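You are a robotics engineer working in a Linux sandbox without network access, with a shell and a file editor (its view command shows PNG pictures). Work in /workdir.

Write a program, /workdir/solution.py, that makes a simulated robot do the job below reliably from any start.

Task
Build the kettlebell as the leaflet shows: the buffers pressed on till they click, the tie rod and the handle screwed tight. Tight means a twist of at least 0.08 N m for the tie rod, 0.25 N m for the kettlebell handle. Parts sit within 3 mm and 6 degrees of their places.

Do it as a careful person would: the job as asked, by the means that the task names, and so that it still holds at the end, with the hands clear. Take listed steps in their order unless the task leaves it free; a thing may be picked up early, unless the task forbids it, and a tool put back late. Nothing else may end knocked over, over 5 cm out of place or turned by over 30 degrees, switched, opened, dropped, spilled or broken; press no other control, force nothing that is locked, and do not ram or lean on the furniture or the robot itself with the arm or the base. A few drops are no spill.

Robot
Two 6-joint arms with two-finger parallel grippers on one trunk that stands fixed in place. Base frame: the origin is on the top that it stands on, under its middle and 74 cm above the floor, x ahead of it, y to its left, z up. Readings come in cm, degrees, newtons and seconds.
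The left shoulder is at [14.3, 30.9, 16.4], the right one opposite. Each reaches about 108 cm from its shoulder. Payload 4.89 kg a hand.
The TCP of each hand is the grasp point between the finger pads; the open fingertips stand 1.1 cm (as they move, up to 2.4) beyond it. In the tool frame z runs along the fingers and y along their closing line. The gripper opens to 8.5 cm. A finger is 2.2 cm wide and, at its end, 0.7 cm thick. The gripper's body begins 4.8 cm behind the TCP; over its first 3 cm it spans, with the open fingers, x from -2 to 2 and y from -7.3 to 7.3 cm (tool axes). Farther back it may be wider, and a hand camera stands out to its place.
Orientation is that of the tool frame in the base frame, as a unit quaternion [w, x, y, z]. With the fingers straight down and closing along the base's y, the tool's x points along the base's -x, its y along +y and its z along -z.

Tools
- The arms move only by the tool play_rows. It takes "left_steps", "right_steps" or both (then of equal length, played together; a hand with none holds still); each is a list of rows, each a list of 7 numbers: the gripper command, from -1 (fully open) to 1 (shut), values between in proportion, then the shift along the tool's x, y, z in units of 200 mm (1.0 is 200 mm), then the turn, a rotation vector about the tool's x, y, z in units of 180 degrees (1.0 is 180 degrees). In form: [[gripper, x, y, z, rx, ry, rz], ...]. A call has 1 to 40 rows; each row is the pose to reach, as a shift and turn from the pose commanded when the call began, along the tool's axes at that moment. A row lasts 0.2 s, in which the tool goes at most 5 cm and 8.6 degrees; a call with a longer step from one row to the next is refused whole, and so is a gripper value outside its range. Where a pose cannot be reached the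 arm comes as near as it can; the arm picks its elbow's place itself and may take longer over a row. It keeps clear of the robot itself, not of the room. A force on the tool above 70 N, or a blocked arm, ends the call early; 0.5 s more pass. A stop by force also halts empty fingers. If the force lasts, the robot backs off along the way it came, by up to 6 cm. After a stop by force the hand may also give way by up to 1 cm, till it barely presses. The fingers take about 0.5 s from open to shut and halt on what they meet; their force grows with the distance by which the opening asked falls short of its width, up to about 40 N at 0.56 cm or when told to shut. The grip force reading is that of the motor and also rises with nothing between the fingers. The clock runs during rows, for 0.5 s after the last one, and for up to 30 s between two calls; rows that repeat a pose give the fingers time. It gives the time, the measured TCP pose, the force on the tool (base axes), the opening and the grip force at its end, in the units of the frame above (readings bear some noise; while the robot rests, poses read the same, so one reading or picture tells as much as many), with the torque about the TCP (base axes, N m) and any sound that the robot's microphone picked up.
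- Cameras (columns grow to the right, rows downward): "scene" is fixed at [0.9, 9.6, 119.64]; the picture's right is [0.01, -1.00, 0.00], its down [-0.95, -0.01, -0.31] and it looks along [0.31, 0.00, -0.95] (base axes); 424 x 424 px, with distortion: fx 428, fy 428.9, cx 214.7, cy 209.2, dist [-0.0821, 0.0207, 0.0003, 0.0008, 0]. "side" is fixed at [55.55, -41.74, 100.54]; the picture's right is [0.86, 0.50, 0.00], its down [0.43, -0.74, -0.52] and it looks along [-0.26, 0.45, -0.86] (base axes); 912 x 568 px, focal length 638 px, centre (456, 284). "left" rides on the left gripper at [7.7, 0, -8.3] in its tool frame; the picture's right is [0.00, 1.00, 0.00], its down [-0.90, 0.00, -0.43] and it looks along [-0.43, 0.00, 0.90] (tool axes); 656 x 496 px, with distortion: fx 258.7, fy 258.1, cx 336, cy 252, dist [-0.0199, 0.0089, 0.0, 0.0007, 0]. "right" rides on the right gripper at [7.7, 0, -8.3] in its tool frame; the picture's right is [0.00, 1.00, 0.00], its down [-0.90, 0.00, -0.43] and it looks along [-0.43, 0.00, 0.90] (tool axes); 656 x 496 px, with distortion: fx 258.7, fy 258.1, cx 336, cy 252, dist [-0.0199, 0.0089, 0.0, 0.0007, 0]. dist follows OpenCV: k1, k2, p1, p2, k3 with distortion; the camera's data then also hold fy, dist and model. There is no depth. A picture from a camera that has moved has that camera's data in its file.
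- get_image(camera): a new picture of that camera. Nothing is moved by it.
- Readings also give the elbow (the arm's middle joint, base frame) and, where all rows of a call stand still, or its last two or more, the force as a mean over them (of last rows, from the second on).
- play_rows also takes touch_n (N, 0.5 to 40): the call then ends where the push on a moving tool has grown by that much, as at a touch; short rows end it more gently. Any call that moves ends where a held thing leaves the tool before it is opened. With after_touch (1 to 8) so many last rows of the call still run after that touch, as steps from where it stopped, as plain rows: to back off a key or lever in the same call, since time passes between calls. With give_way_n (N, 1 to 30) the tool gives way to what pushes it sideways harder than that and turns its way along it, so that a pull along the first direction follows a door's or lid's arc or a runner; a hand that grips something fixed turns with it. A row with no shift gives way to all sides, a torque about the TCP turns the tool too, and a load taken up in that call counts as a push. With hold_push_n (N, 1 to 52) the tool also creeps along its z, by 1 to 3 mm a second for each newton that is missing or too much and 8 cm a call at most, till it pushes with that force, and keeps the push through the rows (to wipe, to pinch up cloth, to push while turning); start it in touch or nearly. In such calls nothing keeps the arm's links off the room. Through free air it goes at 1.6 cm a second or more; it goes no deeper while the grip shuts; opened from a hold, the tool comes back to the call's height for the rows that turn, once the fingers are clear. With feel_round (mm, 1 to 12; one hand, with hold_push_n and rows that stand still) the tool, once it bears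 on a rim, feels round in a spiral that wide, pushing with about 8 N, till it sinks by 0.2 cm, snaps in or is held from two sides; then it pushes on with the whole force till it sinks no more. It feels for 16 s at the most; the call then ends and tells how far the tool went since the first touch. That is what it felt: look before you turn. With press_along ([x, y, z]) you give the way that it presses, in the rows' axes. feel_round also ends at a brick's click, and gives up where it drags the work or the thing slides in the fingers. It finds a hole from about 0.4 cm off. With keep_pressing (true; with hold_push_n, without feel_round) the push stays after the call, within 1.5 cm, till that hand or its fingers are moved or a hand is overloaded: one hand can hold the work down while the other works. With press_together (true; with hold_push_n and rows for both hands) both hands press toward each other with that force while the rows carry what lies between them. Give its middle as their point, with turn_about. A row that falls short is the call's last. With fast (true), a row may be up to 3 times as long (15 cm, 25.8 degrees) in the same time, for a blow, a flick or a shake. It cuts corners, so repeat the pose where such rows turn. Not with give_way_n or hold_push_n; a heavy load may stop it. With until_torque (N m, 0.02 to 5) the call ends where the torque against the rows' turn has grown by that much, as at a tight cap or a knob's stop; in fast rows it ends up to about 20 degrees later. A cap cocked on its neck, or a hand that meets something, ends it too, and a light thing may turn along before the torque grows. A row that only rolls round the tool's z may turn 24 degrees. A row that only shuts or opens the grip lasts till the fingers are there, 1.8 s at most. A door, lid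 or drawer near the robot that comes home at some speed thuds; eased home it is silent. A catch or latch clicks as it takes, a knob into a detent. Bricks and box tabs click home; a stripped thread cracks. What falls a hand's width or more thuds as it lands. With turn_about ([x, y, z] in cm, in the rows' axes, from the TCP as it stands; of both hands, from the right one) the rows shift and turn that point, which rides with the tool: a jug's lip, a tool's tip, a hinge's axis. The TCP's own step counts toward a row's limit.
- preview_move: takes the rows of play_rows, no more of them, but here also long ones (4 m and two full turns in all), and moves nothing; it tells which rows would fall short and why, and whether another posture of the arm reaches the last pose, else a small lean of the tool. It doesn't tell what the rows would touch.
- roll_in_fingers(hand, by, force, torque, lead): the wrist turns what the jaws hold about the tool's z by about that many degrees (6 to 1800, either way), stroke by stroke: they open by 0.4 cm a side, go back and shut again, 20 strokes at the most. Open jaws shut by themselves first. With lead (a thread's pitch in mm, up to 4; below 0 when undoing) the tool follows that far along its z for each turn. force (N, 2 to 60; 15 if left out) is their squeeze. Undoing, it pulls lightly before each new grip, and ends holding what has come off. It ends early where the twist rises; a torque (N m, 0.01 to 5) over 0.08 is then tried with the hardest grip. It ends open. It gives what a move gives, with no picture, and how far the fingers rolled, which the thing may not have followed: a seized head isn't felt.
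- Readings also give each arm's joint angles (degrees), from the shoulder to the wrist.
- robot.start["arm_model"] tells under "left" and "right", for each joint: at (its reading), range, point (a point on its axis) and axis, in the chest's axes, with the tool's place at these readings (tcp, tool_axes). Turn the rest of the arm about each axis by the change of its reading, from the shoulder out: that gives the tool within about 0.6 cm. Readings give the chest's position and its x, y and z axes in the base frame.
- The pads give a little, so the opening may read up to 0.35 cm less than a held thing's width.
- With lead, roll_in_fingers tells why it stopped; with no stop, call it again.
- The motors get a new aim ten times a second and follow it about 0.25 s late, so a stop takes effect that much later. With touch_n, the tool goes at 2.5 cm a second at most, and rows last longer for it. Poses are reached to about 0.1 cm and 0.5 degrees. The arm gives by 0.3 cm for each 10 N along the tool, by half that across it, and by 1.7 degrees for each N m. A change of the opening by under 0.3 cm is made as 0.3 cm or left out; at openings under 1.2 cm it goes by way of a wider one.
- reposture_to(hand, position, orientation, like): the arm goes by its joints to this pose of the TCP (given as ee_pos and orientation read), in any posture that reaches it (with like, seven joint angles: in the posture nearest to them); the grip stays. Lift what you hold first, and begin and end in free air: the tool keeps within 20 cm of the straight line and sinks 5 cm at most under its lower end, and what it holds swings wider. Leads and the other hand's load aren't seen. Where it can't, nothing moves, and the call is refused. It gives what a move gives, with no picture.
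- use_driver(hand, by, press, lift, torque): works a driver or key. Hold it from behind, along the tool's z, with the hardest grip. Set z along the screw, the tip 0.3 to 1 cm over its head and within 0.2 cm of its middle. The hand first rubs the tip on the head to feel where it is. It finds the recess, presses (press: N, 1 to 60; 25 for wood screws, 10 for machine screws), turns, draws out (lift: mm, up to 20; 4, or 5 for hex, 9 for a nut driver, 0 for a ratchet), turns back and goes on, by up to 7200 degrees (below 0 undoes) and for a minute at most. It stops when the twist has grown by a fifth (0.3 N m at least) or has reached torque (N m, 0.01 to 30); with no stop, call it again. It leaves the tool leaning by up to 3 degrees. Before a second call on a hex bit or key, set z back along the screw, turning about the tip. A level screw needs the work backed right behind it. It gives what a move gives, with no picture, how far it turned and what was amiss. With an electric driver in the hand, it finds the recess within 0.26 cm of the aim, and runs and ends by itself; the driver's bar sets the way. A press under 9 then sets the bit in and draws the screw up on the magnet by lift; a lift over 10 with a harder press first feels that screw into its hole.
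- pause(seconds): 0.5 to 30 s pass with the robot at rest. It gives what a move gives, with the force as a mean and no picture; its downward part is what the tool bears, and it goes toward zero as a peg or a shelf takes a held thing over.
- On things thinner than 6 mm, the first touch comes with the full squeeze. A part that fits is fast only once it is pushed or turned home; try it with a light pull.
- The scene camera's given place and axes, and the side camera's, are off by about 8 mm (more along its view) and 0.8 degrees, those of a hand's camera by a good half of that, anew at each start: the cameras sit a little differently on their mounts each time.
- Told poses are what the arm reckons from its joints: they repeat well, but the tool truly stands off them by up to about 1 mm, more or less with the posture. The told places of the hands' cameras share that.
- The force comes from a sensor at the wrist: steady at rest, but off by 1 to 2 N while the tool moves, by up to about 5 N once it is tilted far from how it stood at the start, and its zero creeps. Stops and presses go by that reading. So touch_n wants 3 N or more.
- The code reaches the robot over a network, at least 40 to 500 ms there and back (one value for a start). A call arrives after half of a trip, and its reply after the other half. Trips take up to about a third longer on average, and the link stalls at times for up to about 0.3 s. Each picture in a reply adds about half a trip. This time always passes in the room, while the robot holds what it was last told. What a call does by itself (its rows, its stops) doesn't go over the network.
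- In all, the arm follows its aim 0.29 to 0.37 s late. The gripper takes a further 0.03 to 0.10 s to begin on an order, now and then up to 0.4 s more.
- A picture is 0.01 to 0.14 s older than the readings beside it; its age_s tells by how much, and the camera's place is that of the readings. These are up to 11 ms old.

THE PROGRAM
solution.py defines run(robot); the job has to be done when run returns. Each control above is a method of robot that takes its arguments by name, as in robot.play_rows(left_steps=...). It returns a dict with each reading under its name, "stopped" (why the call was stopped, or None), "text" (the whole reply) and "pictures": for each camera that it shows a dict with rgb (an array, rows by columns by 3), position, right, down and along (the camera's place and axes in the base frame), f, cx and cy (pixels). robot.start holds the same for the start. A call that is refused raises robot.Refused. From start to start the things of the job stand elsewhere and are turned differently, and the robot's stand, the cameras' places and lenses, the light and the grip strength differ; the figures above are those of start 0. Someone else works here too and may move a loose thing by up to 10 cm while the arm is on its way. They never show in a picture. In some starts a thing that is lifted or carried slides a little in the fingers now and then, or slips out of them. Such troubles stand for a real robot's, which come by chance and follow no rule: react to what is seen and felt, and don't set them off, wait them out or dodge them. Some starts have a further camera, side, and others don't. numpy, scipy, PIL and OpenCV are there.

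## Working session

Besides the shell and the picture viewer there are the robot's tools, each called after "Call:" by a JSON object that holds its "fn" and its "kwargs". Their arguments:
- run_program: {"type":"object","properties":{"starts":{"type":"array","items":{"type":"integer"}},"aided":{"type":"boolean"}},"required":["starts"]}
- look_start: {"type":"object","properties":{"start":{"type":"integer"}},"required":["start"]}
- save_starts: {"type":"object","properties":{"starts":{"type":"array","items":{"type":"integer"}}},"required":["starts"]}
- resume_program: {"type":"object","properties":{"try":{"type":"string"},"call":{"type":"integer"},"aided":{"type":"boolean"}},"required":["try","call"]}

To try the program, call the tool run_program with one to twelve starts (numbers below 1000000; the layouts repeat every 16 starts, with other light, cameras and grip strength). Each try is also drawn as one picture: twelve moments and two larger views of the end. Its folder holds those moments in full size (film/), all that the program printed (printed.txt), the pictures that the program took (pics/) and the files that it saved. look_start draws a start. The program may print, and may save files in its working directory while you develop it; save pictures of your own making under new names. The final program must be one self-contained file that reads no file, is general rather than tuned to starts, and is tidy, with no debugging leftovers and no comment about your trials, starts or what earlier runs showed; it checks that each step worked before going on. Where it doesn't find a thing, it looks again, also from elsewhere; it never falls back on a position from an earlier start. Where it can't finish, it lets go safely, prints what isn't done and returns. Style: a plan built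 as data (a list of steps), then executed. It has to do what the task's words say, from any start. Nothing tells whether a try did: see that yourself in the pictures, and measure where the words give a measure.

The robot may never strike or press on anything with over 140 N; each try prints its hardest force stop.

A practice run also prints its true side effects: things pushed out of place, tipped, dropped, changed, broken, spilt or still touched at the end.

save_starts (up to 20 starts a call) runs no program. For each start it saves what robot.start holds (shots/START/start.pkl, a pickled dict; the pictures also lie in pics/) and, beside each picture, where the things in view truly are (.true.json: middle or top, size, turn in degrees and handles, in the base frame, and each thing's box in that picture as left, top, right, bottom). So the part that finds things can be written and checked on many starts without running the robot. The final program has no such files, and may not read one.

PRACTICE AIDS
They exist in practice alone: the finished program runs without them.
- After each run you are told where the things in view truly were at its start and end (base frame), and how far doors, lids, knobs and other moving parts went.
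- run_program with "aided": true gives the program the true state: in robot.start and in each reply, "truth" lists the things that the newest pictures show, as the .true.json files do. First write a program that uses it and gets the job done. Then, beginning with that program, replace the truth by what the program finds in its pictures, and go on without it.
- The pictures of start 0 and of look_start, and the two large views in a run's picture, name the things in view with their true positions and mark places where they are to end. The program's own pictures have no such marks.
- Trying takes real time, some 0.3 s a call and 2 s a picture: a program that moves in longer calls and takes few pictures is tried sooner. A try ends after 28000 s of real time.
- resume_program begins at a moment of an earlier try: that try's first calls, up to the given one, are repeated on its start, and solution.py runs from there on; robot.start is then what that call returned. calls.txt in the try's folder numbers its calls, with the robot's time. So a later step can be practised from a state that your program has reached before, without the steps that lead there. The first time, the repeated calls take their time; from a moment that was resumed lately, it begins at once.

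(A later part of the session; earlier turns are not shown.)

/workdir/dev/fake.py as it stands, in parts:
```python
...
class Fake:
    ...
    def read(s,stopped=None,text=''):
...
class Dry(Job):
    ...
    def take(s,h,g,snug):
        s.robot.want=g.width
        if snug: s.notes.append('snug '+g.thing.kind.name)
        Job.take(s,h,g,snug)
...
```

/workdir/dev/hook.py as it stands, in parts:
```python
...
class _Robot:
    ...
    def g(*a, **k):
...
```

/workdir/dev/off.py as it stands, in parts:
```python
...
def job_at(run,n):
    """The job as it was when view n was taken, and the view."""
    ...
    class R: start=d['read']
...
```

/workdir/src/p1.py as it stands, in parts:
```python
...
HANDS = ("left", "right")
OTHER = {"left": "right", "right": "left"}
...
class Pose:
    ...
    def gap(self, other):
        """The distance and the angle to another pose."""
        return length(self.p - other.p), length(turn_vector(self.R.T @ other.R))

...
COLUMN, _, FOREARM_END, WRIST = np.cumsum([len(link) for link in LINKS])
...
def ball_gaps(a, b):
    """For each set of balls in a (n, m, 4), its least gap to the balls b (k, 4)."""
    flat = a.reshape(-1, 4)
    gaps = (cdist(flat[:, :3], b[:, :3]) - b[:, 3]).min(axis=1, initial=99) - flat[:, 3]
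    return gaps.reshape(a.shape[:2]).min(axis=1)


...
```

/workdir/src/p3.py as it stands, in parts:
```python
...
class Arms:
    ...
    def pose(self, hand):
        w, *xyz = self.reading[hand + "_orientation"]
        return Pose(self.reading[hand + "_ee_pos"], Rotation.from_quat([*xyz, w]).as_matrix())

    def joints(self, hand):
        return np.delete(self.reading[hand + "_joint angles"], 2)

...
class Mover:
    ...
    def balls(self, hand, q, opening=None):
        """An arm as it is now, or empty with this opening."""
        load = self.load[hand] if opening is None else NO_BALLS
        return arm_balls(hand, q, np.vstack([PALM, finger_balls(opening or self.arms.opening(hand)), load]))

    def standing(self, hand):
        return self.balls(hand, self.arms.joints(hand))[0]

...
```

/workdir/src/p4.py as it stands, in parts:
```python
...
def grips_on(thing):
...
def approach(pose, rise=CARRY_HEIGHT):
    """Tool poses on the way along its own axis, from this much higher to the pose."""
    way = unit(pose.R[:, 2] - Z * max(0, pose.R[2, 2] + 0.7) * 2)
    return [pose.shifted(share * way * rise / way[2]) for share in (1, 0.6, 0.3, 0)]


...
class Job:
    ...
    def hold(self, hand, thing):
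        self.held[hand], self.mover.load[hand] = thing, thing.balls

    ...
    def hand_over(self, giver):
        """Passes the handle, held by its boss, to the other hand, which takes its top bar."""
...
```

Call:
{"fn": "run_program", "kwargs": {"starts": [32,33,34,35,36,37,38,39]}}

```text
start 32: the program ran to its end; ended at 1366 s after 593 calls; force stops 0; side effects: none; picture: runs/027_start32/film.png
truly, at the start (base frame, cm): kettlebell base middle [28.9, 9.8, 3.3], turned 11.0 degrees; weight carrier middle [35.7, 37.5, 2.8], turned -114.0 degrees; steel weight middle [9.7, 13.5, 3.8], turned -171.0 degrees; steel weight middle [7.4, 28.4, 3.8], turned -151.0 degrees; steel weight middle [33.4, 49.7, 3.8], turned 128.0 degrees; steel weight middle [25.1, 24.8, 3.8], turned -177.0 degrees; steel weight middle [38.6, 56.5, 3.8], turned -100.0 degrees; top shell middle [36.4, -18.4, 5.0], turned -88.0 degrees; rubber buffer middle [43.0, 17.4, 0.6], turned 137.0 degrees; rubber buffer middle [19.0, -8.2, 0.6], turned -120.0 degrees; rubber buffer middle [37.5, -4.5, 0.6], turned 34.0 degrees; rubber buffer middle [12.5, -2.8, 0.6], turned 15.0 degrees; rubber buffer middle [13.8, 4.4, 0.6], turned -145.0 degrees; rubber buffer middle [44.9, 6.4, 0.6], turned -37.0 degrees; tie rod middle [30.5, -3.5, 8.2], turned -90.0 degrees; kettlebell handle middle [13.6, -22.8, 1.8], turned -33.0 degrees
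truly, at the end (base frame, cm): kettlebell base middle [28.9, 9.8, 3.3], turned 11.0 degrees; weight carrier middle [28.9, 9.8, 5.2], turned -109.0 degrees; steel weight middle [33.0, 10.6, 6.2], turned -64.0 degrees; steel weight middle [24.9, 9.0, 6.2], turned 132.0 degrees; steel weight middle [31.6, 6.7, 6.2], turned -19.0 degrees; steel weight middle [30.2, 13.7, 6.2], turned 65.0 degrees; steel weight middle [27.6, 5.9, 6.2], turned -57.0 degrees; top shell middle [28.9, 9.8, 10.9], turned -106.0 degrees; rubber buffer middle [33.0, 10.6, 9.9], turned 162.0 degrees; rubber buffer middle [30.2, 13.7, 9.9], turned -160.0 degrees; rubber buffer middle [24.9, 9.0, 9.9], turned 106.0 degrees; rubber buffer middle [31.6, 6.7, 9.9], turned -108.0 degrees; rubber buffer middle [27.6, 5.9, 9.9], turned -57.0 degrees; rubber buffer middle [26.2, 12.9, 9.9], turned -12.0 degrees; tie rod middle [28.9, 9.8, 9.2], turned -102.0 degrees; kettlebell handle middle [26.2, -17.7, 1.8], turned -30.0 degrees
Trying again: the part slipped out of the fingers
Trying again: the part slipped out of the fingers
Trying again: the part slipped out of the fingers
Stopped: the hands cannot meet. Not done: start the handle on the thread; screw the handle tight; take the hands clear
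calls 593 cpu 94

start 33: the program ran to its end; ended at 1219 s after 549 calls; force stops 0; side effects: none; picture: runs/027_start33/film.png
truly, at the start (base frame, cm): kettlebell base middle [38.0, 4.0, 3.3], turned -75.0 degrees; weight carrier middle [39.3, 22.7, 2.8], turned -84.0 degrees; steel weight middle [38.5, 56.4, 3.8], turned 38.0 degrees; steel weight middle [49.5, 40.4, 3.8], turned -144.0 degrees; steel weight middle [26.7, 20.4, 3.8], turned 114.0 degrees; steel weight middle [43.7, 47.8, 3.8], turned -131.0 degrees; steel weight middle [31.0, 47.0, 3.8], turned 157.0 degrees; steel weight middle [12.2, 8.9, 3.8], turned 105.0 degrees; top shell middle [38.5, -22.7, 5.0], turned -119.0 degrees; rubber buffer middle [28.2, 34.7, 0.6], turned 148.0 degrees; rubber buffer middle [10.3, 18.0, 0.6], turned -119.0 degrees; rubber buffer middle [18.9, 8.0, 0.6], turned -132.0 degrees; rubber buffer middle [18.5, -3.2, 0.6], turned 151.0 degrees; rubber buffer middle [5.4, -17.8, 0.6], turned -116.0 degrees; rubber buffer middle [22.6, -31.9, 0.6], turned 157.0 degrees; tie rod middle [30.5, -8.5, 8.2], turned -90.0 degrees
truly, at the end (base frame, cm): kettlebell base middle [38.0, 4.0, 3.3], turned -75.0 degrees; weight carrier middle [38.0, 4.0, 5.2], turned -74.0 degrees; steel weight middle [42.0, 2.9, 6.2], turned -92.0 degrees; steel weight middle [40.9, 6.9, 6.2], turned 129.0 degrees; steel weight middle [34.0, 5.0, 6.2], turned -169.0 degrees; steel weight middle [35.1, 1.0, 6.2], turned -174.0 degrees; steel weight middle [39.1, 0.0, 6.2], turned -6.0 degrees; steel weight middle [36.9, 7.9, 6.2], turned 47.0 degrees; top shell middle [38.0, 4.0, 10.9], turned -133.0 degrees; rubber buffer middle [39.1, 0.0, 9.9], turned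 165.0 degrees; rubber buffer middle [35.1, 1.0, 9.9], turned -178.0 degrees; rubber buffer middle [36.9, 7.9, 9.9], turned -42.0 degrees; rubber buffer middle [40.9, 6.9, 9.9], turned -117.0 degrees; rubber buffer middle [42.0, 2.9, 9.9], turned -63.0 degrees; rubber buffer middle [34.0, 5.0, 9.9], turned 114.0 degrees; tie rod middle [38.0, 4.0, 9.2], turned -42.0 degrees
The kettlebell is built.
calls 549 cpu 37

start 34: the program ran to its end; ended at 1610 s after 693 calls; force stops 0; side effects: none; picture: runs/027_start34/film.png
truly, at the start (base frame, cm): kettlebell base middle [34.6, -6.9, 3.3], turned -93.0 degrees; weight carrier middle [32.8, 16.5, 2.8], turned 108.0 degrees; steel weight middle [29.1, 36.5, 3.8], turned -127.0 degrees; steel weight middle [21.3, 24.0, 3.8], turned -135.0 degrees; steel weight middle [20.1, -1.6, 3.8], turned 68.0 degrees; steel weight middle [23.0, 42.5, 3.8], turned 79.0 degrees; steel weight middle [43.9, 46.9, 3.8], turned 1.0 degrees; top shell middle [32.2, -32.0, 5.0], turned 93.0 degrees; rubber buffer middle [14.1, 5.8, 0.6], turned 112.0 degrees; rubber buffer middle [23.0, 5.8, 0.6], turned 180.0 degrees; rubber buffer middle [12.3, -13.7, 0.6], turned -140.0 degrees; rubber buffer middle [11.5, -2.4, 0.6], turned 10.0 degrees; rubber buffer middle [4.8, -23.3, 0.6], turned 127.0 degrees; rubber buffer middle [30.8, -18.6, 0.6], turned 83.0 degrees; tie rod middle [25.5, -18.5, 8.2], turned -90.0 degrees; kettlebell handle middle [26.0, -51.7, 1.8], turned -135.0 degrees
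truly, at the end (base frame, cm): kettlebell base middle [34.6, -6.9, 3.3], turned -93.0 degrees; weight carrier middle [34.6, -6.9, 5.2], turned 87.0 degrees; steel weight middle [30.9, -8.8, 6.2], turned 155.0 degrees; steel weight middle [31.1, -4.7, 6.2], turned -73.0 degrees; steel weight middle [34.8, -2.8, 6.2], turned -169.0 degrees; steel weight middle [38.0, -9.1, 6.2], turned 16.0 degrees; steel weight middle [38.2, -5.0, 6.2], turned 41.0 degrees; top shell middle [34.6, -7.0, 10.9], turned -160.0 degrees; rubber buffer middle [38.0, -9.1, 9.9], turned 92.0 degrees; rubber buffer middle [30.9, -8.8, 9.9], turned -123.0 degrees; rubber buffer middle [31.1, -4.7, 9.9], turned -69.0 degrees; rubber buffer middle [38.2, -5.0, 9.9], turned -68.0 degrees; rubber buffer middle [34.4, -11.0, 9.9], turned 82.0 degrees; rubber buffer middle [34.8, -2.8, 9.9], turned 93.0 degrees; tie rod middle [34.6, -6.9, 9.2], turned -43.0 degrees; kettlebell handle middle [34.6, -6.9, 21.5], turned 99.0 degrees
Trying again: the part slipped out of the fingers
Trying again: the part slipped out of the fingers
Trying again: the weight is not where it was
The kettlebell is built.
calls 693 cpu 72

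start 35: the program ran to its end; ended at 1056 s after 526 calls; force stops 0; side effects: none; picture: runs/027_start35/film.png
truly, at the start (base frame, cm): kettlebell base middle [36.9, -6.6, 3.3], turned -93.0 degrees; weight carrier middle [36.1, 12.5, 2.8], turned -19.0 degrees; steel weight middle [25.5, 31.3, 3.8], turned -64.0 degrees; steel weight middle [19.2, -0.6, 3.8], turned 114.0 degrees; steel weight middle [25.2, 46.7, 3.8], turned 55.0 degrees; steel weight middle [9.4, -6.2, 3.8], turned -149.0 degrees; steel weight middle [23.5, 23.4, 3.8], turned 44.0 degrees; steel weight middle [45.8, 33.3, 3.8], turned -57.0 degrees; top shell middle [41.5, -30.0, 5.0], turned -90.0 degrees; rubber buffer middle [16.6, -16.4, 0.6], turned -67.0 degrees; rubber buffer middle [17.2, -22.5, 0.6], turned -66.0 degrees; rubber buffer middle [17.7, -27.8, 0.6], turned -113.0 degrees; rubber buffer middle [22.8, -20.0, 0.6], turned -2.0 degrees; rubber buffer middle [24.5, -12.0, 0.6], turned 179.0 degrees; rubber buffer middle [28.9, -30.4, 0.6], turned -154.0 degrees; tie rod middle [30.5, -18.5, 8.2], turned -90.0 degrees
truly, at the end (base frame, cm): kettlebell base middle [36.9, -6.6, 3.3], turned -93.0 degrees; weight carrier middle [36.8, -6.5, 5.2], turned -33.0 degrees; steel weight middle [33.2, -8.4, 6.2], turned -158.0 degrees; steel weight middle [40.5, -4.7, 6.2], turned 54.0 degrees; steel weight middle [40.3, -8.8, 6.2], turned 114.0 degrees; steel weight middle [36.6, -10.6, 6.2], turned -74.0 degrees; steel weight middle [33.4, -4.3, 6.2], turned 70.0 degrees; steel weight middle [37.1, -2.5, 6.2], turned -59.0 degrees; top shell middle [36.9, -6.5, 10.9], turned -93.0 degrees; rubber buffer middle [40.5, -4.7, 9.9], turned -52.0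 degrees; rubber buffer middle [33.2, -8.4, 9.9], turned 7.0 degrees; rubber buffer middle [33.4, -4.3, 9.9], turned -161.0 degrees; rubber buffer middle [36.6, -10.6, 9.9], turned 33.0 degrees; rubber buffer middle [40.3, -8.8, 9.9], turned 175.0 degrees; rubber buffer middle [37.1, -2.5, 9.9], turned -157.0 degrees; tie rod middle [36.9, -6.6, 9.2], turned -72.0 degrees
The kettlebell is built.
calls 526 cpu 32

start 36: the program ran to its end; ended at 1114 s after 539 calls; force stops 0; side effects: none; picture: runs/027_start36/film.png
truly, at the start (base frame, cm): kettlebell base middle [39.9, 8.2, 3.3], turned -98.0 degrees; weight carrier middle [29.0, 40.7, 2.8], turned 97.0 degrees; steel weight middle [52.3, 40.6, 3.8], turned -36.0 degrees; steel weight middle [18.6, 28.0, 3.8], turned 150.0 degrees; steel weight middle [37.9, 54.7, 3.8], turned 38.0 degrees; steel weight middle [52.8, 52.6, 3.8], turned -158.0 degrees; steel weight middle [26.5, 14.2, 3.8], turned 142.0 degrees; steel weight middle [24.7, 2.1, 3.8], turned -12.0 degrees; top shell middle [33.7, -17.9, 5.0], turned -178.0 degrees; rubber buffer middle [3.5, 7.5, 0.6], turned 101.0 degrees; rubber buffer middle [14.9, -14.5, 0.6], turned 179.0 degrees; rubber buffer middle [46.0, -4.8, 0.6], turned -124.0 degrees; rubber buffer middle [27.9, 28.7, 0.6], turned -86.0 degrees; rubber buffer middle [14.6, 5.6, 0.6], turned 166.0 degrees; rubber buffer middle [19.4, -21.9, 0.6], turned 176.0 degrees; tie rod middle [30.5, -3.5, 8.2], turned -90.0 degrees
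truly, at the end (base frame, cm): kettlebell base middle [40.0, 8.2, 3.3], turned -98.0 degrees; weight carrier middle [40.0, 8.2, 5.2], turned 82.0 degrees; steel weight middle [36.7, 10.7, 6.2], turned -27.0 degrees; steel weight middle [39.4, 4.2, 6.2], turned 31.0 degrees; steel weight middle [36.2, 6.7, 6.2], turned 77.0 degrees; steel weight middle [43.8, 9.8, 6.2], turned 47.0 degrees; steel weight middle [43.2, 5.7, 6.2], turned -47.0 degrees; top shell middle [40.0, 8.3, 10.9], turned 142.0 degrees; rubber buffer middle [43.2, 5.7, 9.9], turned -70.0 degrees; rubber buffer middle [40.5, 12.3, 9.9], turned 171.0 degrees; rubber buffer middle [39.4, 4.2, 9.9], turned -86.0 degrees; rubber buffer middle [43.8, 9.8, 9.9], turned -32.0 degrees; rubber buffer middle [36.2, 6.7, 9.9], turned -155.0 degrees; rubber buffer middle [36.7, 10.7, 9.9], turned -101.0 degrees; tie rod middle [40.0, 8.2, 9.2], turned -110.0 degrees; kettlebell handle middle [40.0, 8.2, 21.5], turned -156.0 degrees
The kettlebell is built.
calls 539 cpu 32

start 37: the program ran to its end; ended at 1506 s after 662 calls; force stops 0; side effects: none; picture: runs/027_start37/film.png
truly, at the start (base frame, cm): kettlebell base middle [34.8, -2.5, 3.3], turned -2.0 degrees; weight carrier middle [38.3, 18.0, 2.8], turned 16.0 degrees; steel weight middle [52.5, 32.8, 3.8], turned 100.0 degrees; steel weight middle [17.5, 6.4, 3.8], turned 102.0 degrees; steel weight middle [46.2, 49.1, 3.8], turned -21.0 degrees; steel weight middle [38.9, 43.7, 3.8], turned 102.0 degrees; steel weight middle [34.3, 35.2, 3.8], turned 171.0 degrees; steel weight middle [23.0, -22.0, 3.8], turned -112.0 degrees; top shell middle [41.5, -25.0, 5.0], turned -90.0 degrees; rubber buffer middle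 [15.6, 26.3, 0.6], turned 89.0 degrees; rubber buffer middle [5.5, 8.2, 0.6], turned 7.0 degrees; rubber buffer middle [22.4, -1.3, 0.6], turned 103.0 degrees; rubber buffer middle [15.6, -25.0, 0.6], turned -134.0 degrees; rubber buffer middle [19.2, -9.2, 0.6], turned 112.0 degrees; rubber buffer middle [23.3, -34.7, 0.6], turned -79.0 degrees; tie rod middle [30.5, -13.5, 8.2], turned -90.0 degrees
truly, at the end (base frame, cm): kettlebell base middle [34.9, -2.5, 3.3], turned -2.0 degrees; weight carrier middle [34.8, -2.5, 5.2], turned -2.0 degrees; steel weight middle [37.0, 1.0, 6.2], turned -22.0 degrees; steel weight middle [32.9, 1.1, 6.2], turned -160.0 degrees; steel weight middle [32.7, -6.0, 6.2], turned -140.0 degrees; steel weight middle [36.8, -6.1, 6.2], turned 39.0 degrees; steel weight middle [30.8, -2.4, 6.2], turned 51.0 degrees; steel weight middle [39.0, -2.6, 6.2], turned -24.0 degrees; top shell middle [34.9, -2.5, 10.9], turned -92.0 degrees; rubber buffer middle [32.9, 1.1, 9.9], turned 178.0 degrees; rubber buffer middle [32.7, -6.0, 9.9], turned -46.0 degrees; rubber buffer middle [37.0, 1.0, 9.9], turned 102.0 degrees; rubber buffer middle [36.8, -6.1, 9.9], turned -139.0 degrees; rubber buffer middle [39.0, -2.6, 9.9], turned -163.0 degrees; rubber buffer middle [30.8, -2.4, 9.9], turned -52.0 degrees; tie rod middle [34.9, -2.5, 9.2], turned -74.0 degrees
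Trying again: the part slipped out of the fingers
Trying again: the fingers missed the buffer
The kettlebell is built.
calls 662 cpu 90

start 38: the program ran to its end; ended at 1465 s after 647 calls; force stops 0; side effects: none; picture: runs/027_start38/film.png
truly, at the start (base frame, cm): kettlebell base middle [29.4, -7.2, 3.3], turned -91.0 degrees; weight carrier middle [31.6, 10.6, 2.8], turned -180.0 degrees; steel weight middle [18.6, 38.9, 3.8], turned -122.0 degrees; steel weight middle [11.4, -4.4, 3.8], turned -88.0 degrees; steel weight middle [47.5, 22.3, 3.8], turned 156.0 degrees; steel weight middle [21.7, 24.2, 3.8], turned -64.0 degrees; steel weight middle [10.6, 29.3, 3.8], turned -113.0 degrees; steel weight middle [18.0, 9.0, 3.8], turned 160.0 degrees; top shell middle [36.5, -30.0, 5.0], turned -90.0 degrees; rubber buffer middle [9.1, 8.7, 0.6], turned 61.0 degrees; rubber buffer middle [18.2, -20.6, 0.6], turned 51.0 degrees; rubber buffer middle [17.8, -5.4, 0.6], turned -167.0 degrees; rubber buffer middle [0.1, -19.8, 0.6], turned 54.0 degrees; rubber buffer middle [17.9, -25.7, 0.6], turned -141.0 degrees; rubber buffer middle [5.9, -19.2, 0.6], turned -77.0 degrees; tie rod middle [25.5, -18.5, 8.2], turned -90.0 degrees
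truly, at the end (base frame, cm): kettlebell base middle [29.5, -7.2, 3.3], turned -90.0 degrees; weight carrier middle [29.5, -7.2, 5.2], turned 151.0 degrees; steel weight middle [29.5, -3.1, 6.2], turned -101.0 degrees; steel weight middle [33.0, -9.2, 6.2], turned 168.0 degrees; steel weight middle [29.5, -11.3, 6.2], turned 83.0 degrees; steel weight middle [25.9, -9.3, 6.2], turned -11.0 degrees; steel weight middle [33.0, -5.1, 6.2], turned -97.0 degrees; steel weight middle [25.9, -5.2, 6.2], turned 146.0 degrees; top shell middle [29.4, -7.2, 10.9], turned -91.0 degrees; rubber buffer middle [33.0, -5.1, 9.9], turned -16.0 degrees; rubber buffer middle [33.0, -9.2, 9.9], turned 178.0 degrees; rubber buffer middle [29.5, -3.1, 9.9], turned -172.0 degrees; rubber buffer middle [25.9, -9.3, 9.9], turned -114.0 degrees; rubber buffer middle [29.5, -11.3, 9.9], turned -65.0 degrees; tie rod middle [29.5, -7.2, 9.2], turned -87.0 degrees; kettlebell handle middle [29.5, -7.2, 21.5], turned -49.0 degrees
Trying again: the part slipped out of the fingers
Trying again: the part slipped out of the fingers
Trying again: the part slipped out of the fingers
The kettlebell is built.
calls 647 cpu 57

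start 39: the program ran to its end; ended at 1228 s after 574 calls; force stops 0; side effects: none; picture: runs/027_start39/film.png
truly, at the start (base frame, cm): kettlebell base middle [27.6, -5.6, 3.3], turned -85.0 degrees; weight carrier middle [26.2, 19.1, 2.8], turned -170.0 degrees; steel weight middle [20.7, 30.6, 3.8], turned -20.0 degrees; steel weight middle [11.6, 27.7, 3.8], turned -93.0 degrees; steel weight middle [33.4, 7.0, 3.8], turned 179.0 degrees; steel weight middle [51.7, 21.9, 3.8], turned 155.0 degrees; steel weight middle [47.6, 36.8, 3.8], turned 75.0 degrees; steel weight middle [9.6, 7.7, 3.8], turned 160.0 degrees; top shell middle [35.4, -30.6, 5.0], turned -96.0 degrees; rubber buffer middle [15.4, 8.0, 0.6], turned -166.0 degrees; rubber buffer middle [41.2, -17.1, 0.6], turned -167.0 degrees; rubber buffer middle [8.6, 17.7, 0.6], turned -77.0 degrees; rubber buffer middle [41.2, -0.8, 0.6], turned -152.0 degrees; rubber buffer middle [1.4, -12.9, 0.6], turned 147.0 degrees; rubber buffer middle [23.1, -35.8, 0.6], turned -66.0 degrees; tie rod middle [25.5, -18.5, 8.2], turned -90.0 degrees
truly, at the end (base frame, cm): kettlebell base middle [27.6, -5.6, 3.3], turned -85.0 degrees; weight carrier middle [27.6, -5.6, 5.2], turned 156.0 degrees; steel weight middle [27.2, -1.6, 6.2], turned -28.0 degrees; steel weight middle [31.4, -7.3, 6.2], turned 170.0 degrees; steel weight middle [31.0, -3.3, 6.2], turned 80.0 degrees; steel weight middle [28.0, -9.7, 6.2], turned 104.0 degrees; steel weight middle [24.3, -8.0, 6.2], turned 24.0 degrees; steel weight middle [23.9, -3.9, 6.2], turned 155.0 degrees; top shell middle [27.6, -5.6, 10.9], turned 12.0 degrees; rubber buffer middle [31.0, -3.3, 9.9], turned -128.0 degrees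; rubber buffer middle [24.3, -8.0, 9.9], turned -70.0 degrees; rubber buffer middle [27.2, -1.6, 9.9], turned -25.0 degrees; rubber buffer middle [31.4, -7.3, 9.9], turned -80.0 degrees; rubber buffer middle [23.9, -3.9, 9.9], turned -8.0 degrees; rubber buffer middle [28.0, -9.7, 9.9], turned -126.0 degrees; tie rod middle [27.6, -5.6, 9.2], turned -96.0 degrees
Trying again: the weight has moved a little
Trying again: the weight has moved a little
Trying again: the fingers missed the buffer
The kettlebell is built.
calls 574 cpu 43
```

```bash
cd /workdir; python3 dev/dig.py 027 | cut -c1-220; sed -n '/===== start_handle/,$p' runs/027_start32/log.txt | cut -c1-200 | head -120
```

```text
## 027_start32
   insert_weight (1) #115 t223 L 2r {'hold_push_n': 10, 'feel_round': 4} [30.32 13.93 10.19] y-18.3 l1.5 w3.32 row 2 (left hand): it sank and bears again, or is
       left joints allow a turn about the tool's z of: [180.0, -160.0] | the left tool went since the first touch: [-0.02, 0.31, 0.02] | stopped in row 2 (left hand): it sank and bears again, or is held from two sides; t
   insert_weight (2) #127 t246 L 19r  [39.75 30.14 19.82] y-72.8 l0.0 w0.0 row 10 (left hand): the held thing left the tool; the comma ['heard: thud']
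   insert_weight (2) ! Setback the part slipped out of the fingers | after #127
      > look_round [39.75 30.14 19.82]
   insert_weight (2) #147 t288 L 19r  [35.32 27.83 20.09] y-78.2 l0.4 w0.0 row 11 (left hand): the held thing left the tool; the comma ['heard: thud']
   insert_weight (2) ! Setback the part slipped out of the fingers | after #147
      > look_round [35.32 27.83 20.09]
   insert_weight (2) #183 t365 R 6r  [25.96 41.9  16.95] y105.2 l0.4 w0.0 row 5 (right hand): the held thing left the tool; the comma
   insert_weight (2) ! Setback the part slipped out of the fingers | after #183
      > look_round [25.96 41.9  16.95]
   start_handle ! Stuck the hands cannot meet | after #586
   heights 0.11 0.04 0.10 0.04 0.01 0.02 0.00 0.06 0.21 0.16 0.12 0.16 0.17 -0.19 0.08 | before click 18.4 1.1 24. 24.3 17.4 16.9 | noway 55 | survey calls 57
## 027_start33
   insert_carrier #76 t149 L 2r {'hold_push_n': 10, 'feel_round': 4} [37.87  3.35  9.13] y41.2 l4.9 w2.56 row 2 (left hand): it sank and bears again, or is h
       left joints allow a turn about the tool's z of: [250.0, -90.0] | the left tool went since the first touch: [-0.07, -0.54, -0.79] | stopped in row 2 (left hand): it sank and bears again, or is held from two sides; 
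   start_handle #491 t1071 R 2r {'hold_push_n': 8, 'feel_round': 4} [37.93  3.94 26.88] y60.2 l0.6 w2.56 row 2 (right hand): it sank and bears again, or is
       right joints allow a turn about the tool's z of: [190.0, -150.0] | the right tool went since the first touch: [-0.04, -0.04, 0.0] | stopped in row 2 (right hand): it sank and bears again, or is held from two sides
   heights -0.02 0.16 -0.10 0.07 0.08 0.04 0.10 0.19 0.14 0.19 0.15 0.16 0.19 -0.16 0.06 | before click 25.7 17.4 17.9 24.4 1.6 24.4 | noway 2 | survey calls 58
## 027_start34
   insert_carrier #75 t156 L 2r {'hold_push_n': 10, 'feel_round': 4} [34.59 -6.96  8.03] y26.5 l0.3 w2.55 row 2 (left hand): it sank and bears again, or is h
       left joints allow a turn about the tool's z of: [240.0, -100.0] | the left tool went since the first touch: [-0.07, 0.05, -2.01] | head pan, tilt: [-9.0, 65.5] | stopped in row 2 (left hand): it sank and bears aga
   insert_weight (0) #87 t176 L 14r  [26.61 -2.95 19.62] y54.0 l0.3 w0.0 row 6 (left hand): LEFT ['heard: thud']
   insert_weight (0) ! Setback the part slipped out of the fingers | after #87
      > look_round [26.61 -2.95 19.62]
   insert_weight (4) #205 t404 R 3r  [41.68 37.88 18.91] y30.0 l15.2 w0.0 row 3 (right hand): the held thing left the tool; the comma ['heard: thud']
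   insert_weight (4) ! Setback the part slipped out of the fingers | after #205
      > look_round [41.68 37.88 18.91]
   insert_weight (4) ! Setback the weight is not where it was | after #224
      > look_round [43.78 32.44  1.69]
   insert_rod #569 t1170 R 2r {'hold_push_n': 9, 'feel_round': 4} [34.61 -6.93 15.37] y177.3 l0.4 w1.44 row 2 (right hand): it sank and bears again, or i
       right joints allow a turn about the tool's z of: [310.0, -30.0] | the right tool went since the first touch: [-0.11, -0.14, -4.7] | head pan, tilt: [-9.0, 65.5] | stopped in row 2 (right hand): it sank and bears a
   close_shell #601 t1392 R 2r {'hold_push_n': 14, 'feel_round': 4} [34.65 -7.07 16.72] y-178.7 l1.1 w4.41
       right joints allow a turn about the tool's z of: [320.0, -20.0] | the right tool went since the first touch: [-0.03, -0.2, -0.11] | head pan, tilt: [-9.0, 65.5]
   heights -0.05 0.08 0.02 0.02 0.07 0.06 0.01 0.11 0.15 0.17 0.20 0.16 0.13 -0.23 -0.06 | before click 17.1 17. 1.7 18.5 0.9 17.9 | noway 7 | survey calls 57
## 027_start35
   insert_rod #404 t668 L 2r {'hold_push_n': 9, 'feel_round': 4} [36.87 -6.57 15.26] y57.4 l0.9 w1.45 row 2 (left hand): it sank and bears again, or is h
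       left joints allow a turn about the tool's z of: [270.0, -70.0] | the left tool went since the first touch: [-0.09, -0.08, -4.75] | head pan, tilt: [-2.7, 68.8] | stopped in row 2 (left hand): it sank and bears aga
   heights -0.04 0.01 -0.01 0.01 0.01 0.02 -0.01 0.12 0.14 0.11 0.08 0.13 0.18 -0.24 0.08 | before click 25.3 16.9 23.8 16.2 22.6 14.7 | noway 6 | survey calls 57
## 027_start36
   insert_carrier #76 t141 R 2r {'hold_push_n': 10, 'feel_round': 4} [39.9   8.23  8.01] y19.8 l0.4 w2.55 row 2 (right hand): it sank and bears again, or is 
       right joints allow a turn about the tool's z of: [150.0, -190.0] | the right tool went since the first touch: [-0.03, -0.09, -2.0] | stopped in row 2 (right hand): it sank and bears again, or is held from two side
   insert_rod #412 t711 R 2r {'hold_push_n': 9, 'feel_round': 4} [39.96  8.22 15.31] y22.0 l0.4 w1.44 row 2 (right hand): it sank and bears again, or is 
       right joints allow a turn about the tool's z of: [150.0, -190.0] | the right tool went since the first touch: [0.03, -0.04, -4.73] | stopped in row 2 (right hand): it sank and bears again, or is held from two side
   close_shell #441 t899 R 2r {'hold_push_n': 14, 'feel_round': 4} [40.03  8.27 16.7 ] y-37.8 l0.5 w4.2 row 2 (right hand): it sank and bears again, or is
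       right joints allow a turn about the tool's z of: [90.0, -250.0] | the right tool went since the first touch: [-0.03, -0.02, -2.58] | stopped in row 2 (right hand): it sank and bears again, or is held from two side
   heights 0.03 -0.07 0.06 0.05 0.03 0.01 0.09 0.14 0.17 0.05 0.13 0.17 0.27 -0.23 -0.02 | before click 26.7 26. 18.4 0.9 24.2 16.8 | noway 2 | survey calls 57
## 027_start37
   insert_weight (4) #166 t313 L 6r  [38.92 43.61 18.69] y0.0 l0.3 w0.0 row 6 (left hand): LEFT
   insert_weight (4) ! Setback the part slipped out of the fingers | after #166
      > look_round [38.92 43.61 18.69]
   press_buffer (1) ! Setback the fingers missed the buffer | after #297
      > look_round [ 15.6  -25.06   0.59]
   heights -0.00 0.03 -0.00 0.08 -0.02 0.08 0.04 0.17 0.09 0.15 0.02 0.12 0.07 -0.15 0.07 | before click 16.2 24.9 1.3 1. 18.6 0. | noway 43 | survey calls 57
## 027_start38
   insert_weight (0) #85 t166 R 10r  [27.53  1.37 19.86] y-31.3 l0.4 w0.0 row 5 (right hand): the held thing left the tool; the comma ['heard: thud']
   insert_weight (0) ! Setback the part slipped out of the fingers | after #85
      > look_round [27.53  1.37 19.86]
   press_buffer (3) #364 t715 L 6r  [  3.23 -20.53  13.84] y-15.0 l15.1 w0.0 row 6 (left hand): LEFT ['heard: thud']
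   press_buffer (3) ! Setback the part slipped out of the fingers | after #364
      > look_round [  3.23 -20.53  13.84]
   press_buffer (5) #473 t948 R 6r {'touch_n': 8} [26.84 10.5   7.15] y30.2 l45.0 w0.0 row 4 (right hand): the held thing left the tool; the comma
   press_buffer (5) ! Setback the part slipped out of the fingers | after #473
      > look_round [26.84 10.5   7.15]
   heights -0.03 0.04 0.10 0.04 0.06 0.06 0.03 0.22 0.15 0.24 0.10 0.20 0.20 -0.16 0.06 | before click 24. 22.7 1.3 25.5 17.7 18. | noway 8 | survey calls 54
## 027_start39
   insert_carrier #72 t142 R 2r {'hold_push_n': 10, 'feel_round': 4} [27.58 -5.61  8.  ] y-24.1 l0.3 w2.48 row 2 (right hand): it sank and bears again, or is
       right joints allow a turn about the tool's z of: [110.0, -240.0] | the right tool went since the first touch: [-0.03, -0.03, -1.82] | head pan, tilt: [-7.5, 66.9] | stopped in row 2 (right hand): it sank and bears
   insert_weight (4) ! Setback the weight has moved a little | after #163
   insert_weight (4) ! Setback the weight has moved a little | after #167
   press_buffer (5) ! Setback the fingers missed the buffer | after #390
      > look_round [41.24 -0.77  0.59]
   heights 0.02 0.03 0.04 0.04 0.13 0.16 0.07 0.15 0.15 0.19 0.15 0.33 0.23 -0.27 0.08 | before click 17.9 17.2 19.4 1.1 23.7 24.4 | noway 34 | survey calls 53
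===== start_handle () call 574
#575 t1298 R 15r  [ 62.32 -41.52  32.66] y-84.1 l0.3 w6.04 F[ 0.5 -0.3  0.1] T[-0.01  0.12 -0.03]  
#576 t1302 R 16r  [ 32.47 -89.07  41.36] y-146.0 l0.4 w6.04 F[ 0.4 -0.8 -0.2] T[ 0.1   0.11 -0.03]  
#577 t1307 L 17r  [ 14.98 -20.42  14.05] y-33.6 l6.6 w0.0 F[ 0.2 -0.8  0.6] T[0.11 0.07 0.02]  
> take left handle<[ 16.72 -18.11   2.4 ] yaw -33.3 lean 96.4> rank 165 False
  #579 t1309 L 2r  [ 15.01 -20.4   14.03] y-33.5 l6.6 w5.24 F[ 0.  -0.5  0.5] T[0.08 0.02 0.01]  
  > refind left handle<[ 16.72 -18.11   2.4 ] yaw -33.3 lean 96.4> rank 165
    #580 LOOK v111 left
    settle [-0.01  0.04  0.  ] 0.85
    =  handle<[ 16.72 -18.07   2.4 ] yaw -33.7 lean 96.4> (0.0s)
  #581 t1310 L 2r  [ 15.16 -20.5   14.03] y-33.5 l6.6 w5.24 F[ 0.  -0.4  0.6] T[0.05 0.03 0.01]  
  #582 t1316 L 7r {'touch_n': 5} [ 15.78 -19.37   3.14] y-33.7 l6.4 w5.24 F[-0.2 -0.6  1. ] T[ 0.07 -0.02  0.01]  
  > inspect left handle<[ 16.72 -18.07   2.4 ] yaw -33.7 lean 96.4> rank 165
    #583 LOOK v112 left
    settle [-0.02  0.04  0.  ] 0.44
  #584 t1318 L 2r  [ 15.77 -19.36   3.16] y-33.6 l6.5 w3.08 F[0.3 2.3 5. ] T[-0.04 -0.07  0.07]  
  #585 t1320 L 6r  [ 15.11 -20.4   14.13] y-33.6 l6.7 w3.08 F[ 0.2 -0.3 -5. ] T[ 0.25 -0.07  0.  ]  
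> hand_over left
  #586 t1321 R 2r  [ 32.51 -89.05  41.34] y-146.0 l0.4 w5.04 F[ 0.5 -0.7 -0.1] T[ 0.07  0.13 -0.04]  
  NoWay left <[ 38.16 -30.35  15.71] yaw -150.1 lean 135.1> the other arm cannot make way
  NoWay left <[ 37.96 -30.38  15.71] yaw 179.9 lean 135.1> the other arm cannot make way
  NoWay left <[ 37.96 -18.38  15.71] yaw 179.9 lean 135.1> the other arm cannot make way
  NoWay left <[38.16 -6.35 15.71] yaw -150.1 lean 135.1> the other arm cannot make way
  NoWay left <[ 37.96 -30.38  15.71] yaw 179.9 lean 135.1> the other arm cannot make way
  NoWay left <[ 37.77 -30.31  15.71] yaw 149.9 lean 135.1> the other arm cannot make way
  NoWay left <[ 38.16 -30.35  15.71] yaw -150.1 lean 135.1> the other arm cannot make way
  NoWay left <[ 37.96 -18.38  15.71] yaw 179.9 lean 135.1> the other arm cannot make way
  NoWay left <[37.77 -6.31 15.71] yaw 149.9 lean 135.1> the other arm cannot make way
  NoWay left <[ 38.16 -30.35  25.71] yaw -150.1 lean 135.1> the other arm cannot make way
  NoWay left <[37.96 -6.38 15.71] yaw 179.9 lean 135.1> the other arm cannot make way
  NoWay left <[ 37.96 -30.38  25.71] yaw 179.9 lean 135.1> the other arm cannot make way
  NoWay left <[38.16 -6.35 15.71] yaw -150.1 lean 135.1> the other arm cannot make way
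  NoWay left <[ 37.77 -30.31  25.71] yaw 149.9 lean 135.1> the other arm cannot make way
  NoWay left <[ 38.16 -18.35  25.71] yaw -150.1 lean 135.1> the other arm cannot make way
  NoWay left <[ 38.16 -18.35  15.71] yaw -150.1 lean 135.1> the other arm cannot make way
  NoWay left <[ 37.96 -18.38  25.71] yaw 179.9 lean 135.1> the other arm cannot make way
  NoWay left <[ 37.77 -30.31  15.71] yaw 149.9 lean 135.1> the other arm cannot make way
  NoWay left <[ 28.16 -18.35  25.71] yaw -150.1 lean 135.1> the other arm cannot make way
  NoWay left <[ 37.96 -30.38  25.71] yaw 179.9 lean 135.1> the other arm cannot make way
  NoWay left <[ 38.16 -30.35  25.71] yaw -150.1 lean 135.1> the other arm cannot make way
  NoWay left <[37.77 29.69 15.71] yaw 149.9 lean 135.1> the other arm cannot make way
  NoWay left <[28.16 -6.35 15.71] yaw -150.1 lean 135.1> the other arm cannot make way
  NoWay left <[38.16 -6.35 25.71] yaw -150.1 lean 135.1> the other arm cannot make way
  NoWay left <[ 37.96 -18.38  25.71] yaw 179.9 lean 135.1> the other arm cannot make way
  NoWay left <[ 38.16 -18.35  25.71] yaw -150.1 lean 135.1> the other arm cannot make way
  NoWay left <[ 38.16 -18.35  15.71] yaw -150.1 lean 135.1> the other arm cannot make way
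  NoWay left <[ 37.77 -30.31  25.71] yaw 149.9 lean 135.1> the other arm cannot make way
  NoWay left <[37.77 29.69 15.71] yaw 149.9 lean 135.1> the other arm cannot make way
  NoWay left <[37.77 -6.31 25.71] yaw 149.9 lean 135.1> the other arm cannot make way
  NoWay left <[37.96 29.62 15.71] yaw 179.9 lean 135.1> the other arm cannot make way
  NoWay left <[28.16 -6.35 15.71] yaw -150.1 lean 135.1> the other arm cannot make way
  NoWay left <[38.16 -6.35 25.71] yaw -150.1 lean 135.1> the other arm cannot make way
  NoWay left <[37.77 -6.31 15.71] yaw 149.9 lean 135.1> the other arm cannot make way
  NoWay left <[28.16 -6.35 25.71] yaw -150.1 lean 135.1> the other arm cannot make way
  NoWay left <[37.96 -6.38 25.71] yaw 179.9 lean 135.1> the other arm cannot make way
  NoWay left <[ 28.16 -18.35  25.71] yaw -150.1 lean 135.1> the other arm cannot make way
  NoWay left <[ 28.16 -18.35  15.71] yaw -150.1 lean 135.1> the other arm cannot make way
  NoWay left <[38.16  5.65 25.71] yaw -150.1 lean 135.1> the other arm cannot make way
  NoWay left <[38.16  5.65 25.71] yaw -150.1 lean 135.1> the other arm cannot make way
  ! Stuck the hands cannot meet
===== g () call 586
> withdraw 
  > put_down left
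    NoWay left <[ 28.19 -18.14  14.17] yaw 149.8 lean 173.5> the other arm cannot make way
    #587 t1353 L 5r  [ 28.2  -14.11  14.19] y-30.3 l6.6 w3.08 F[ 0.1 -0.4 -5. ] T[ 0.23 -0.09  0.  ]  
    #589 t1358 L 6r {'touch_n': 8} [ 28.16 -14.13   5.11] y-30.3 l6.5 w3.08 F[ 0.5  0.1 -5.1] T[ 0.19 -0.04  0.02]  
    #590 t1361 L 9r {'touch_n': 4} [ 28.16 -14.17   3.2 ] y-30.3 l6.5 w3.08 F[ 0.4 -0.6 -4.5] T[ 0.25 -0.05  0.02] stopped in row 9 (left hand): the force on the tool changed by as much 
    #591 t1362 L 2r  [ 28.18 -14.21   3.17] y-30.3 l6.5 w5.28 F[ 0.1 -0.4  0.3] T[0.05 0.04 0.02]  
    #592 t1364 L 6r  [ 27.58 -15.26  14.11] y-30.3 l6.5 w5.28 F[ 0.1 -0.2  0.1] T[ 0.02  0.03 -0.02]  
  #593 t1366 L 4r  [ 27.62 -15.26  26.1 ] y-30.3 l6.5 w5.28 F[ 0.2 -0.6  0.3] T[ 0.07  0.04 -0.01]  
```

View /workdir/runs/027_start32/film.png

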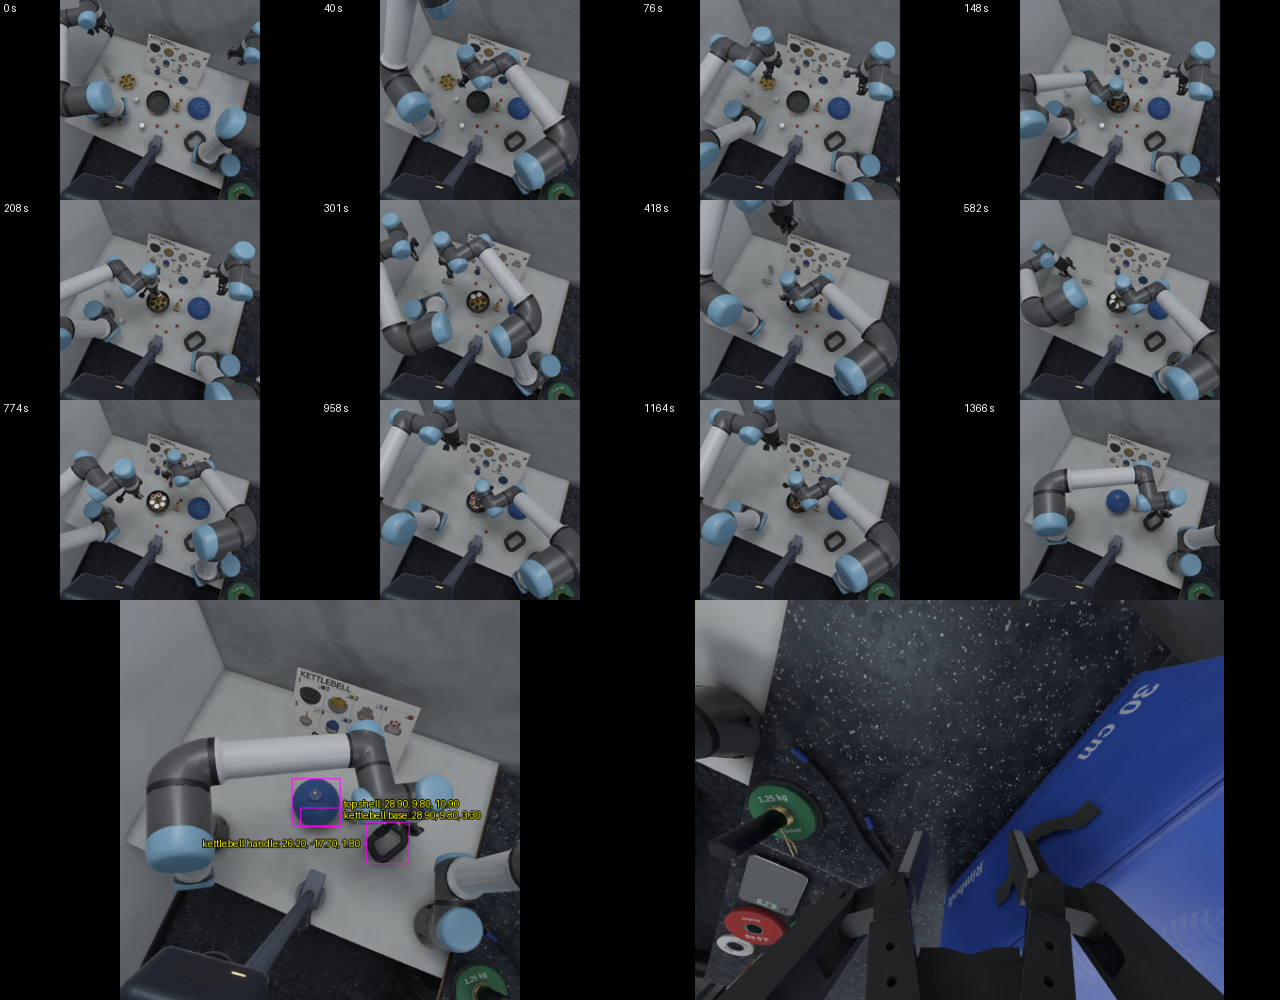

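```bash
cd /workdir/dev && cat > h1.py <<'E'
from fake import *
def from_view(run,n):
    j,v=job_at(run,n);R=Fake();R.P={h:v.tools[h] for h in HANDS};R.w={h:v.read[h+'_width'] for h in HANDS};R.start=R.read()
    job=Dry(R);R.job=job;job.notes=[]
    job.base,job.block,job.loose,job.built,job.mover.room,job.mover.floor=j.base,j.block,j.loose,j.built,j.mover.room,j.mover.floor
    for h,t in j.held.items(): job.hold(h,t)
    return job
if __name__=='__main__':
    job=from_view('027_start32',111);m=job.mover
    print(job.arms.joints('left'),job.arms.joints('right'))
    t=job.loose[0];g=min(grips_on(t),key=lambda g:sum(approach(g.tool)[0].gap(job.arms.pose('left'))))
    print('gap empty',ball_gaps(m.balls('right',job.arms.joints('right'))[:,COLUMN:],m.standing('left')))
    job.take('left',g,False)
    print('gap loaded',ball_gaps(m.balls('right',job.arms.joints('right'))[:,COLUMN:],m.standing('left')))
    hp=m.hiding_places
    def hp2(hand,postures,berth=6):
        other=OTHER[hand];here=job.arms.joints(other)
        print('along',np.array([ball_gaps(m.balls(other,here)[:,COLUMN:],m.balls(hand,q)[0])[0] for q in np.atleast_2d(postures)]).round(1));r=hp(hand,postures,berth);print(len(r));return r
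    m.hiding_places=hp2
    try: job.hand_over('left')
    except Stuck as e: print(e)
E
python3 h1.py | head -20; sed -n '/^COLUMN/,/^class Room/p;/^class Room/,$p' ../src/p1.py | head -120
```

```text
[ 71.508  25.191  88.974 109.905  95.105  38.168] [-74.806   5.201  74.702  79.684  90.351  71.226]
gap empty [5.078]
gap loaded [2.59]
along [-1.8 -3.2 -4.  -4.8 -3.5 -0.7  2.3  4.1  4.1]
1
along [-1.  -3.6 -4.7 -5.5 -5.4 -3.1 -0.1  3.2  3.2]
1
along [ 0.3 -0.7 -0.3  0.5  1.8  3.9  6.9 10.1 10.1]
1
along [ 1.2  1.5  2.9  4.3  5.9  8.2 11.  13.9 17.1 20.1 20.1]
1
along [-1.  -3.6 -4.7 -5.5 -5.4 -3.1 -0.1  3.2  3.2]
1
along [-0.4 -3.  -4.9 -5.  -3.7 -0.9  2.9  2.9]
1
along [-1.8 -3.2 -4.  -4.8 -3.5 -0.7  2.3  4.1  4.1]
1
along [ 0.3 -0.7 -0.3  0.5  1.8  3.9  6.9 10.1 10.1]
1
along [ 2.9  4.3  6.4  9.3 12.7 16.8 21.4 21.4]
COLUMN, _, FOREARM_END, WRIST = np.cumsum([len(link) for link in LINKS])
NO_BALLS = np.zeros((0, 4))
PALM = beads(((0, 0, -26.5), (0, 0, -9.5), 4.5),
             ((8, -1.2, -9.8), (8, 1.2, -9.8), 2.4), ((5, 0, -12), (5, 0, -12), 2.6),
             ((-5.5, -1.5, -10), (-5.5, 1.5, -10), 3))
MAST = beads(((0, 0, 0), (0, 0, 3), 5.3), ((-12, -1.2, 8.5), (5.5, -1.2, 8.5), 2.7),
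             ((-12, 1.2, 8.5), (5.5, 1.2, 8.5), 2.7), ((0, 0, 11), (-15, 0, 70), 3.2),
             ((-15, 0, 72), (-6, 0, 92), 6), ((0, -5, 100), (0, 5, 100), 13))


def finger_balls(opening):
    """The balls of both fingers in the tool frame, down to the pads' lowest edges."""
    tip, y = fingertip(opening), opening / 2
    rods = [((x, y + 0.3, tip - 0.5), (x, y + 0.3, tip - 1.5), 0.55) for x in (-0.7, 0, 0.7)]
    rods += [((x, y + 0.5, tip - 2.3), (x, y + 0.7, tip - 3.2), 0.85) for x in (-0.5, 0.5)]
    rods += [((0, y + 1.2, tip - 4.9), (0, 4.5 + 0.125 * opening, -6.6), 1.9)]
    one = beads(*rods)
    return np.vstack([one, one * [1, -1, 1, 1]])


def arm_balls(hand, q, on_tool):
    """The balls (n, m, 4) of an arm's links and of what rides on its tool, for n postures."""
    places, axes = link_frames(hand, q)
    groups = []
    for k, balls in enumerate((*LINKS, on_tool)):
        centres = places[:, None, k] + balls[:, :3] @ axes[:, k].transpose(0, 2, 1)
        groups.append(np.dstack([centres, np.broadcast_to(balls[:, 3], centres.shape[:2])]))
    return np.concatenate(groups, axis=1).astype(np.float32)


def ball_gaps(a, b):
    """For each set of balls in a (n, m, 4), its least gap to the balls b (k, 4)."""
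    flat = a.reshape(-1, 4)
    gaps = (cdist(flat[:, :3], b[:, :3]) - b[:, 3]).min(axis=1, initial=99) - flat[:, 3]
    return gaps.reshape(a.shape[:2]).min(axis=1)


@dataclass
class Room:
class Room:
    """The bench, given by the corner of its two walls, which may lie farther left by the doubt."""
    corner: tuple = (65, 54)
    doubt: float = 18

    def gaps(self, balls):
        """For each set of balls, its gaps to the leaflet, both walls and the bench on the right."""
        x, y, z, r = np.moveaxis(balls - [*self.corner, 0, 0], -1, 0)
        leaflet = np.max([0.86 * (-20.6 - x) + 0.51 * z, z - 26.5, -81 - y, y + 39 - self.doubt], axis=0)
        clutter = np.max([x + 56, y + 125 - self.doubt, z - 32], axis=0)
        return (np.array([leaflet, -x, -y, clutter]) - r).min(axis=-1).T
```

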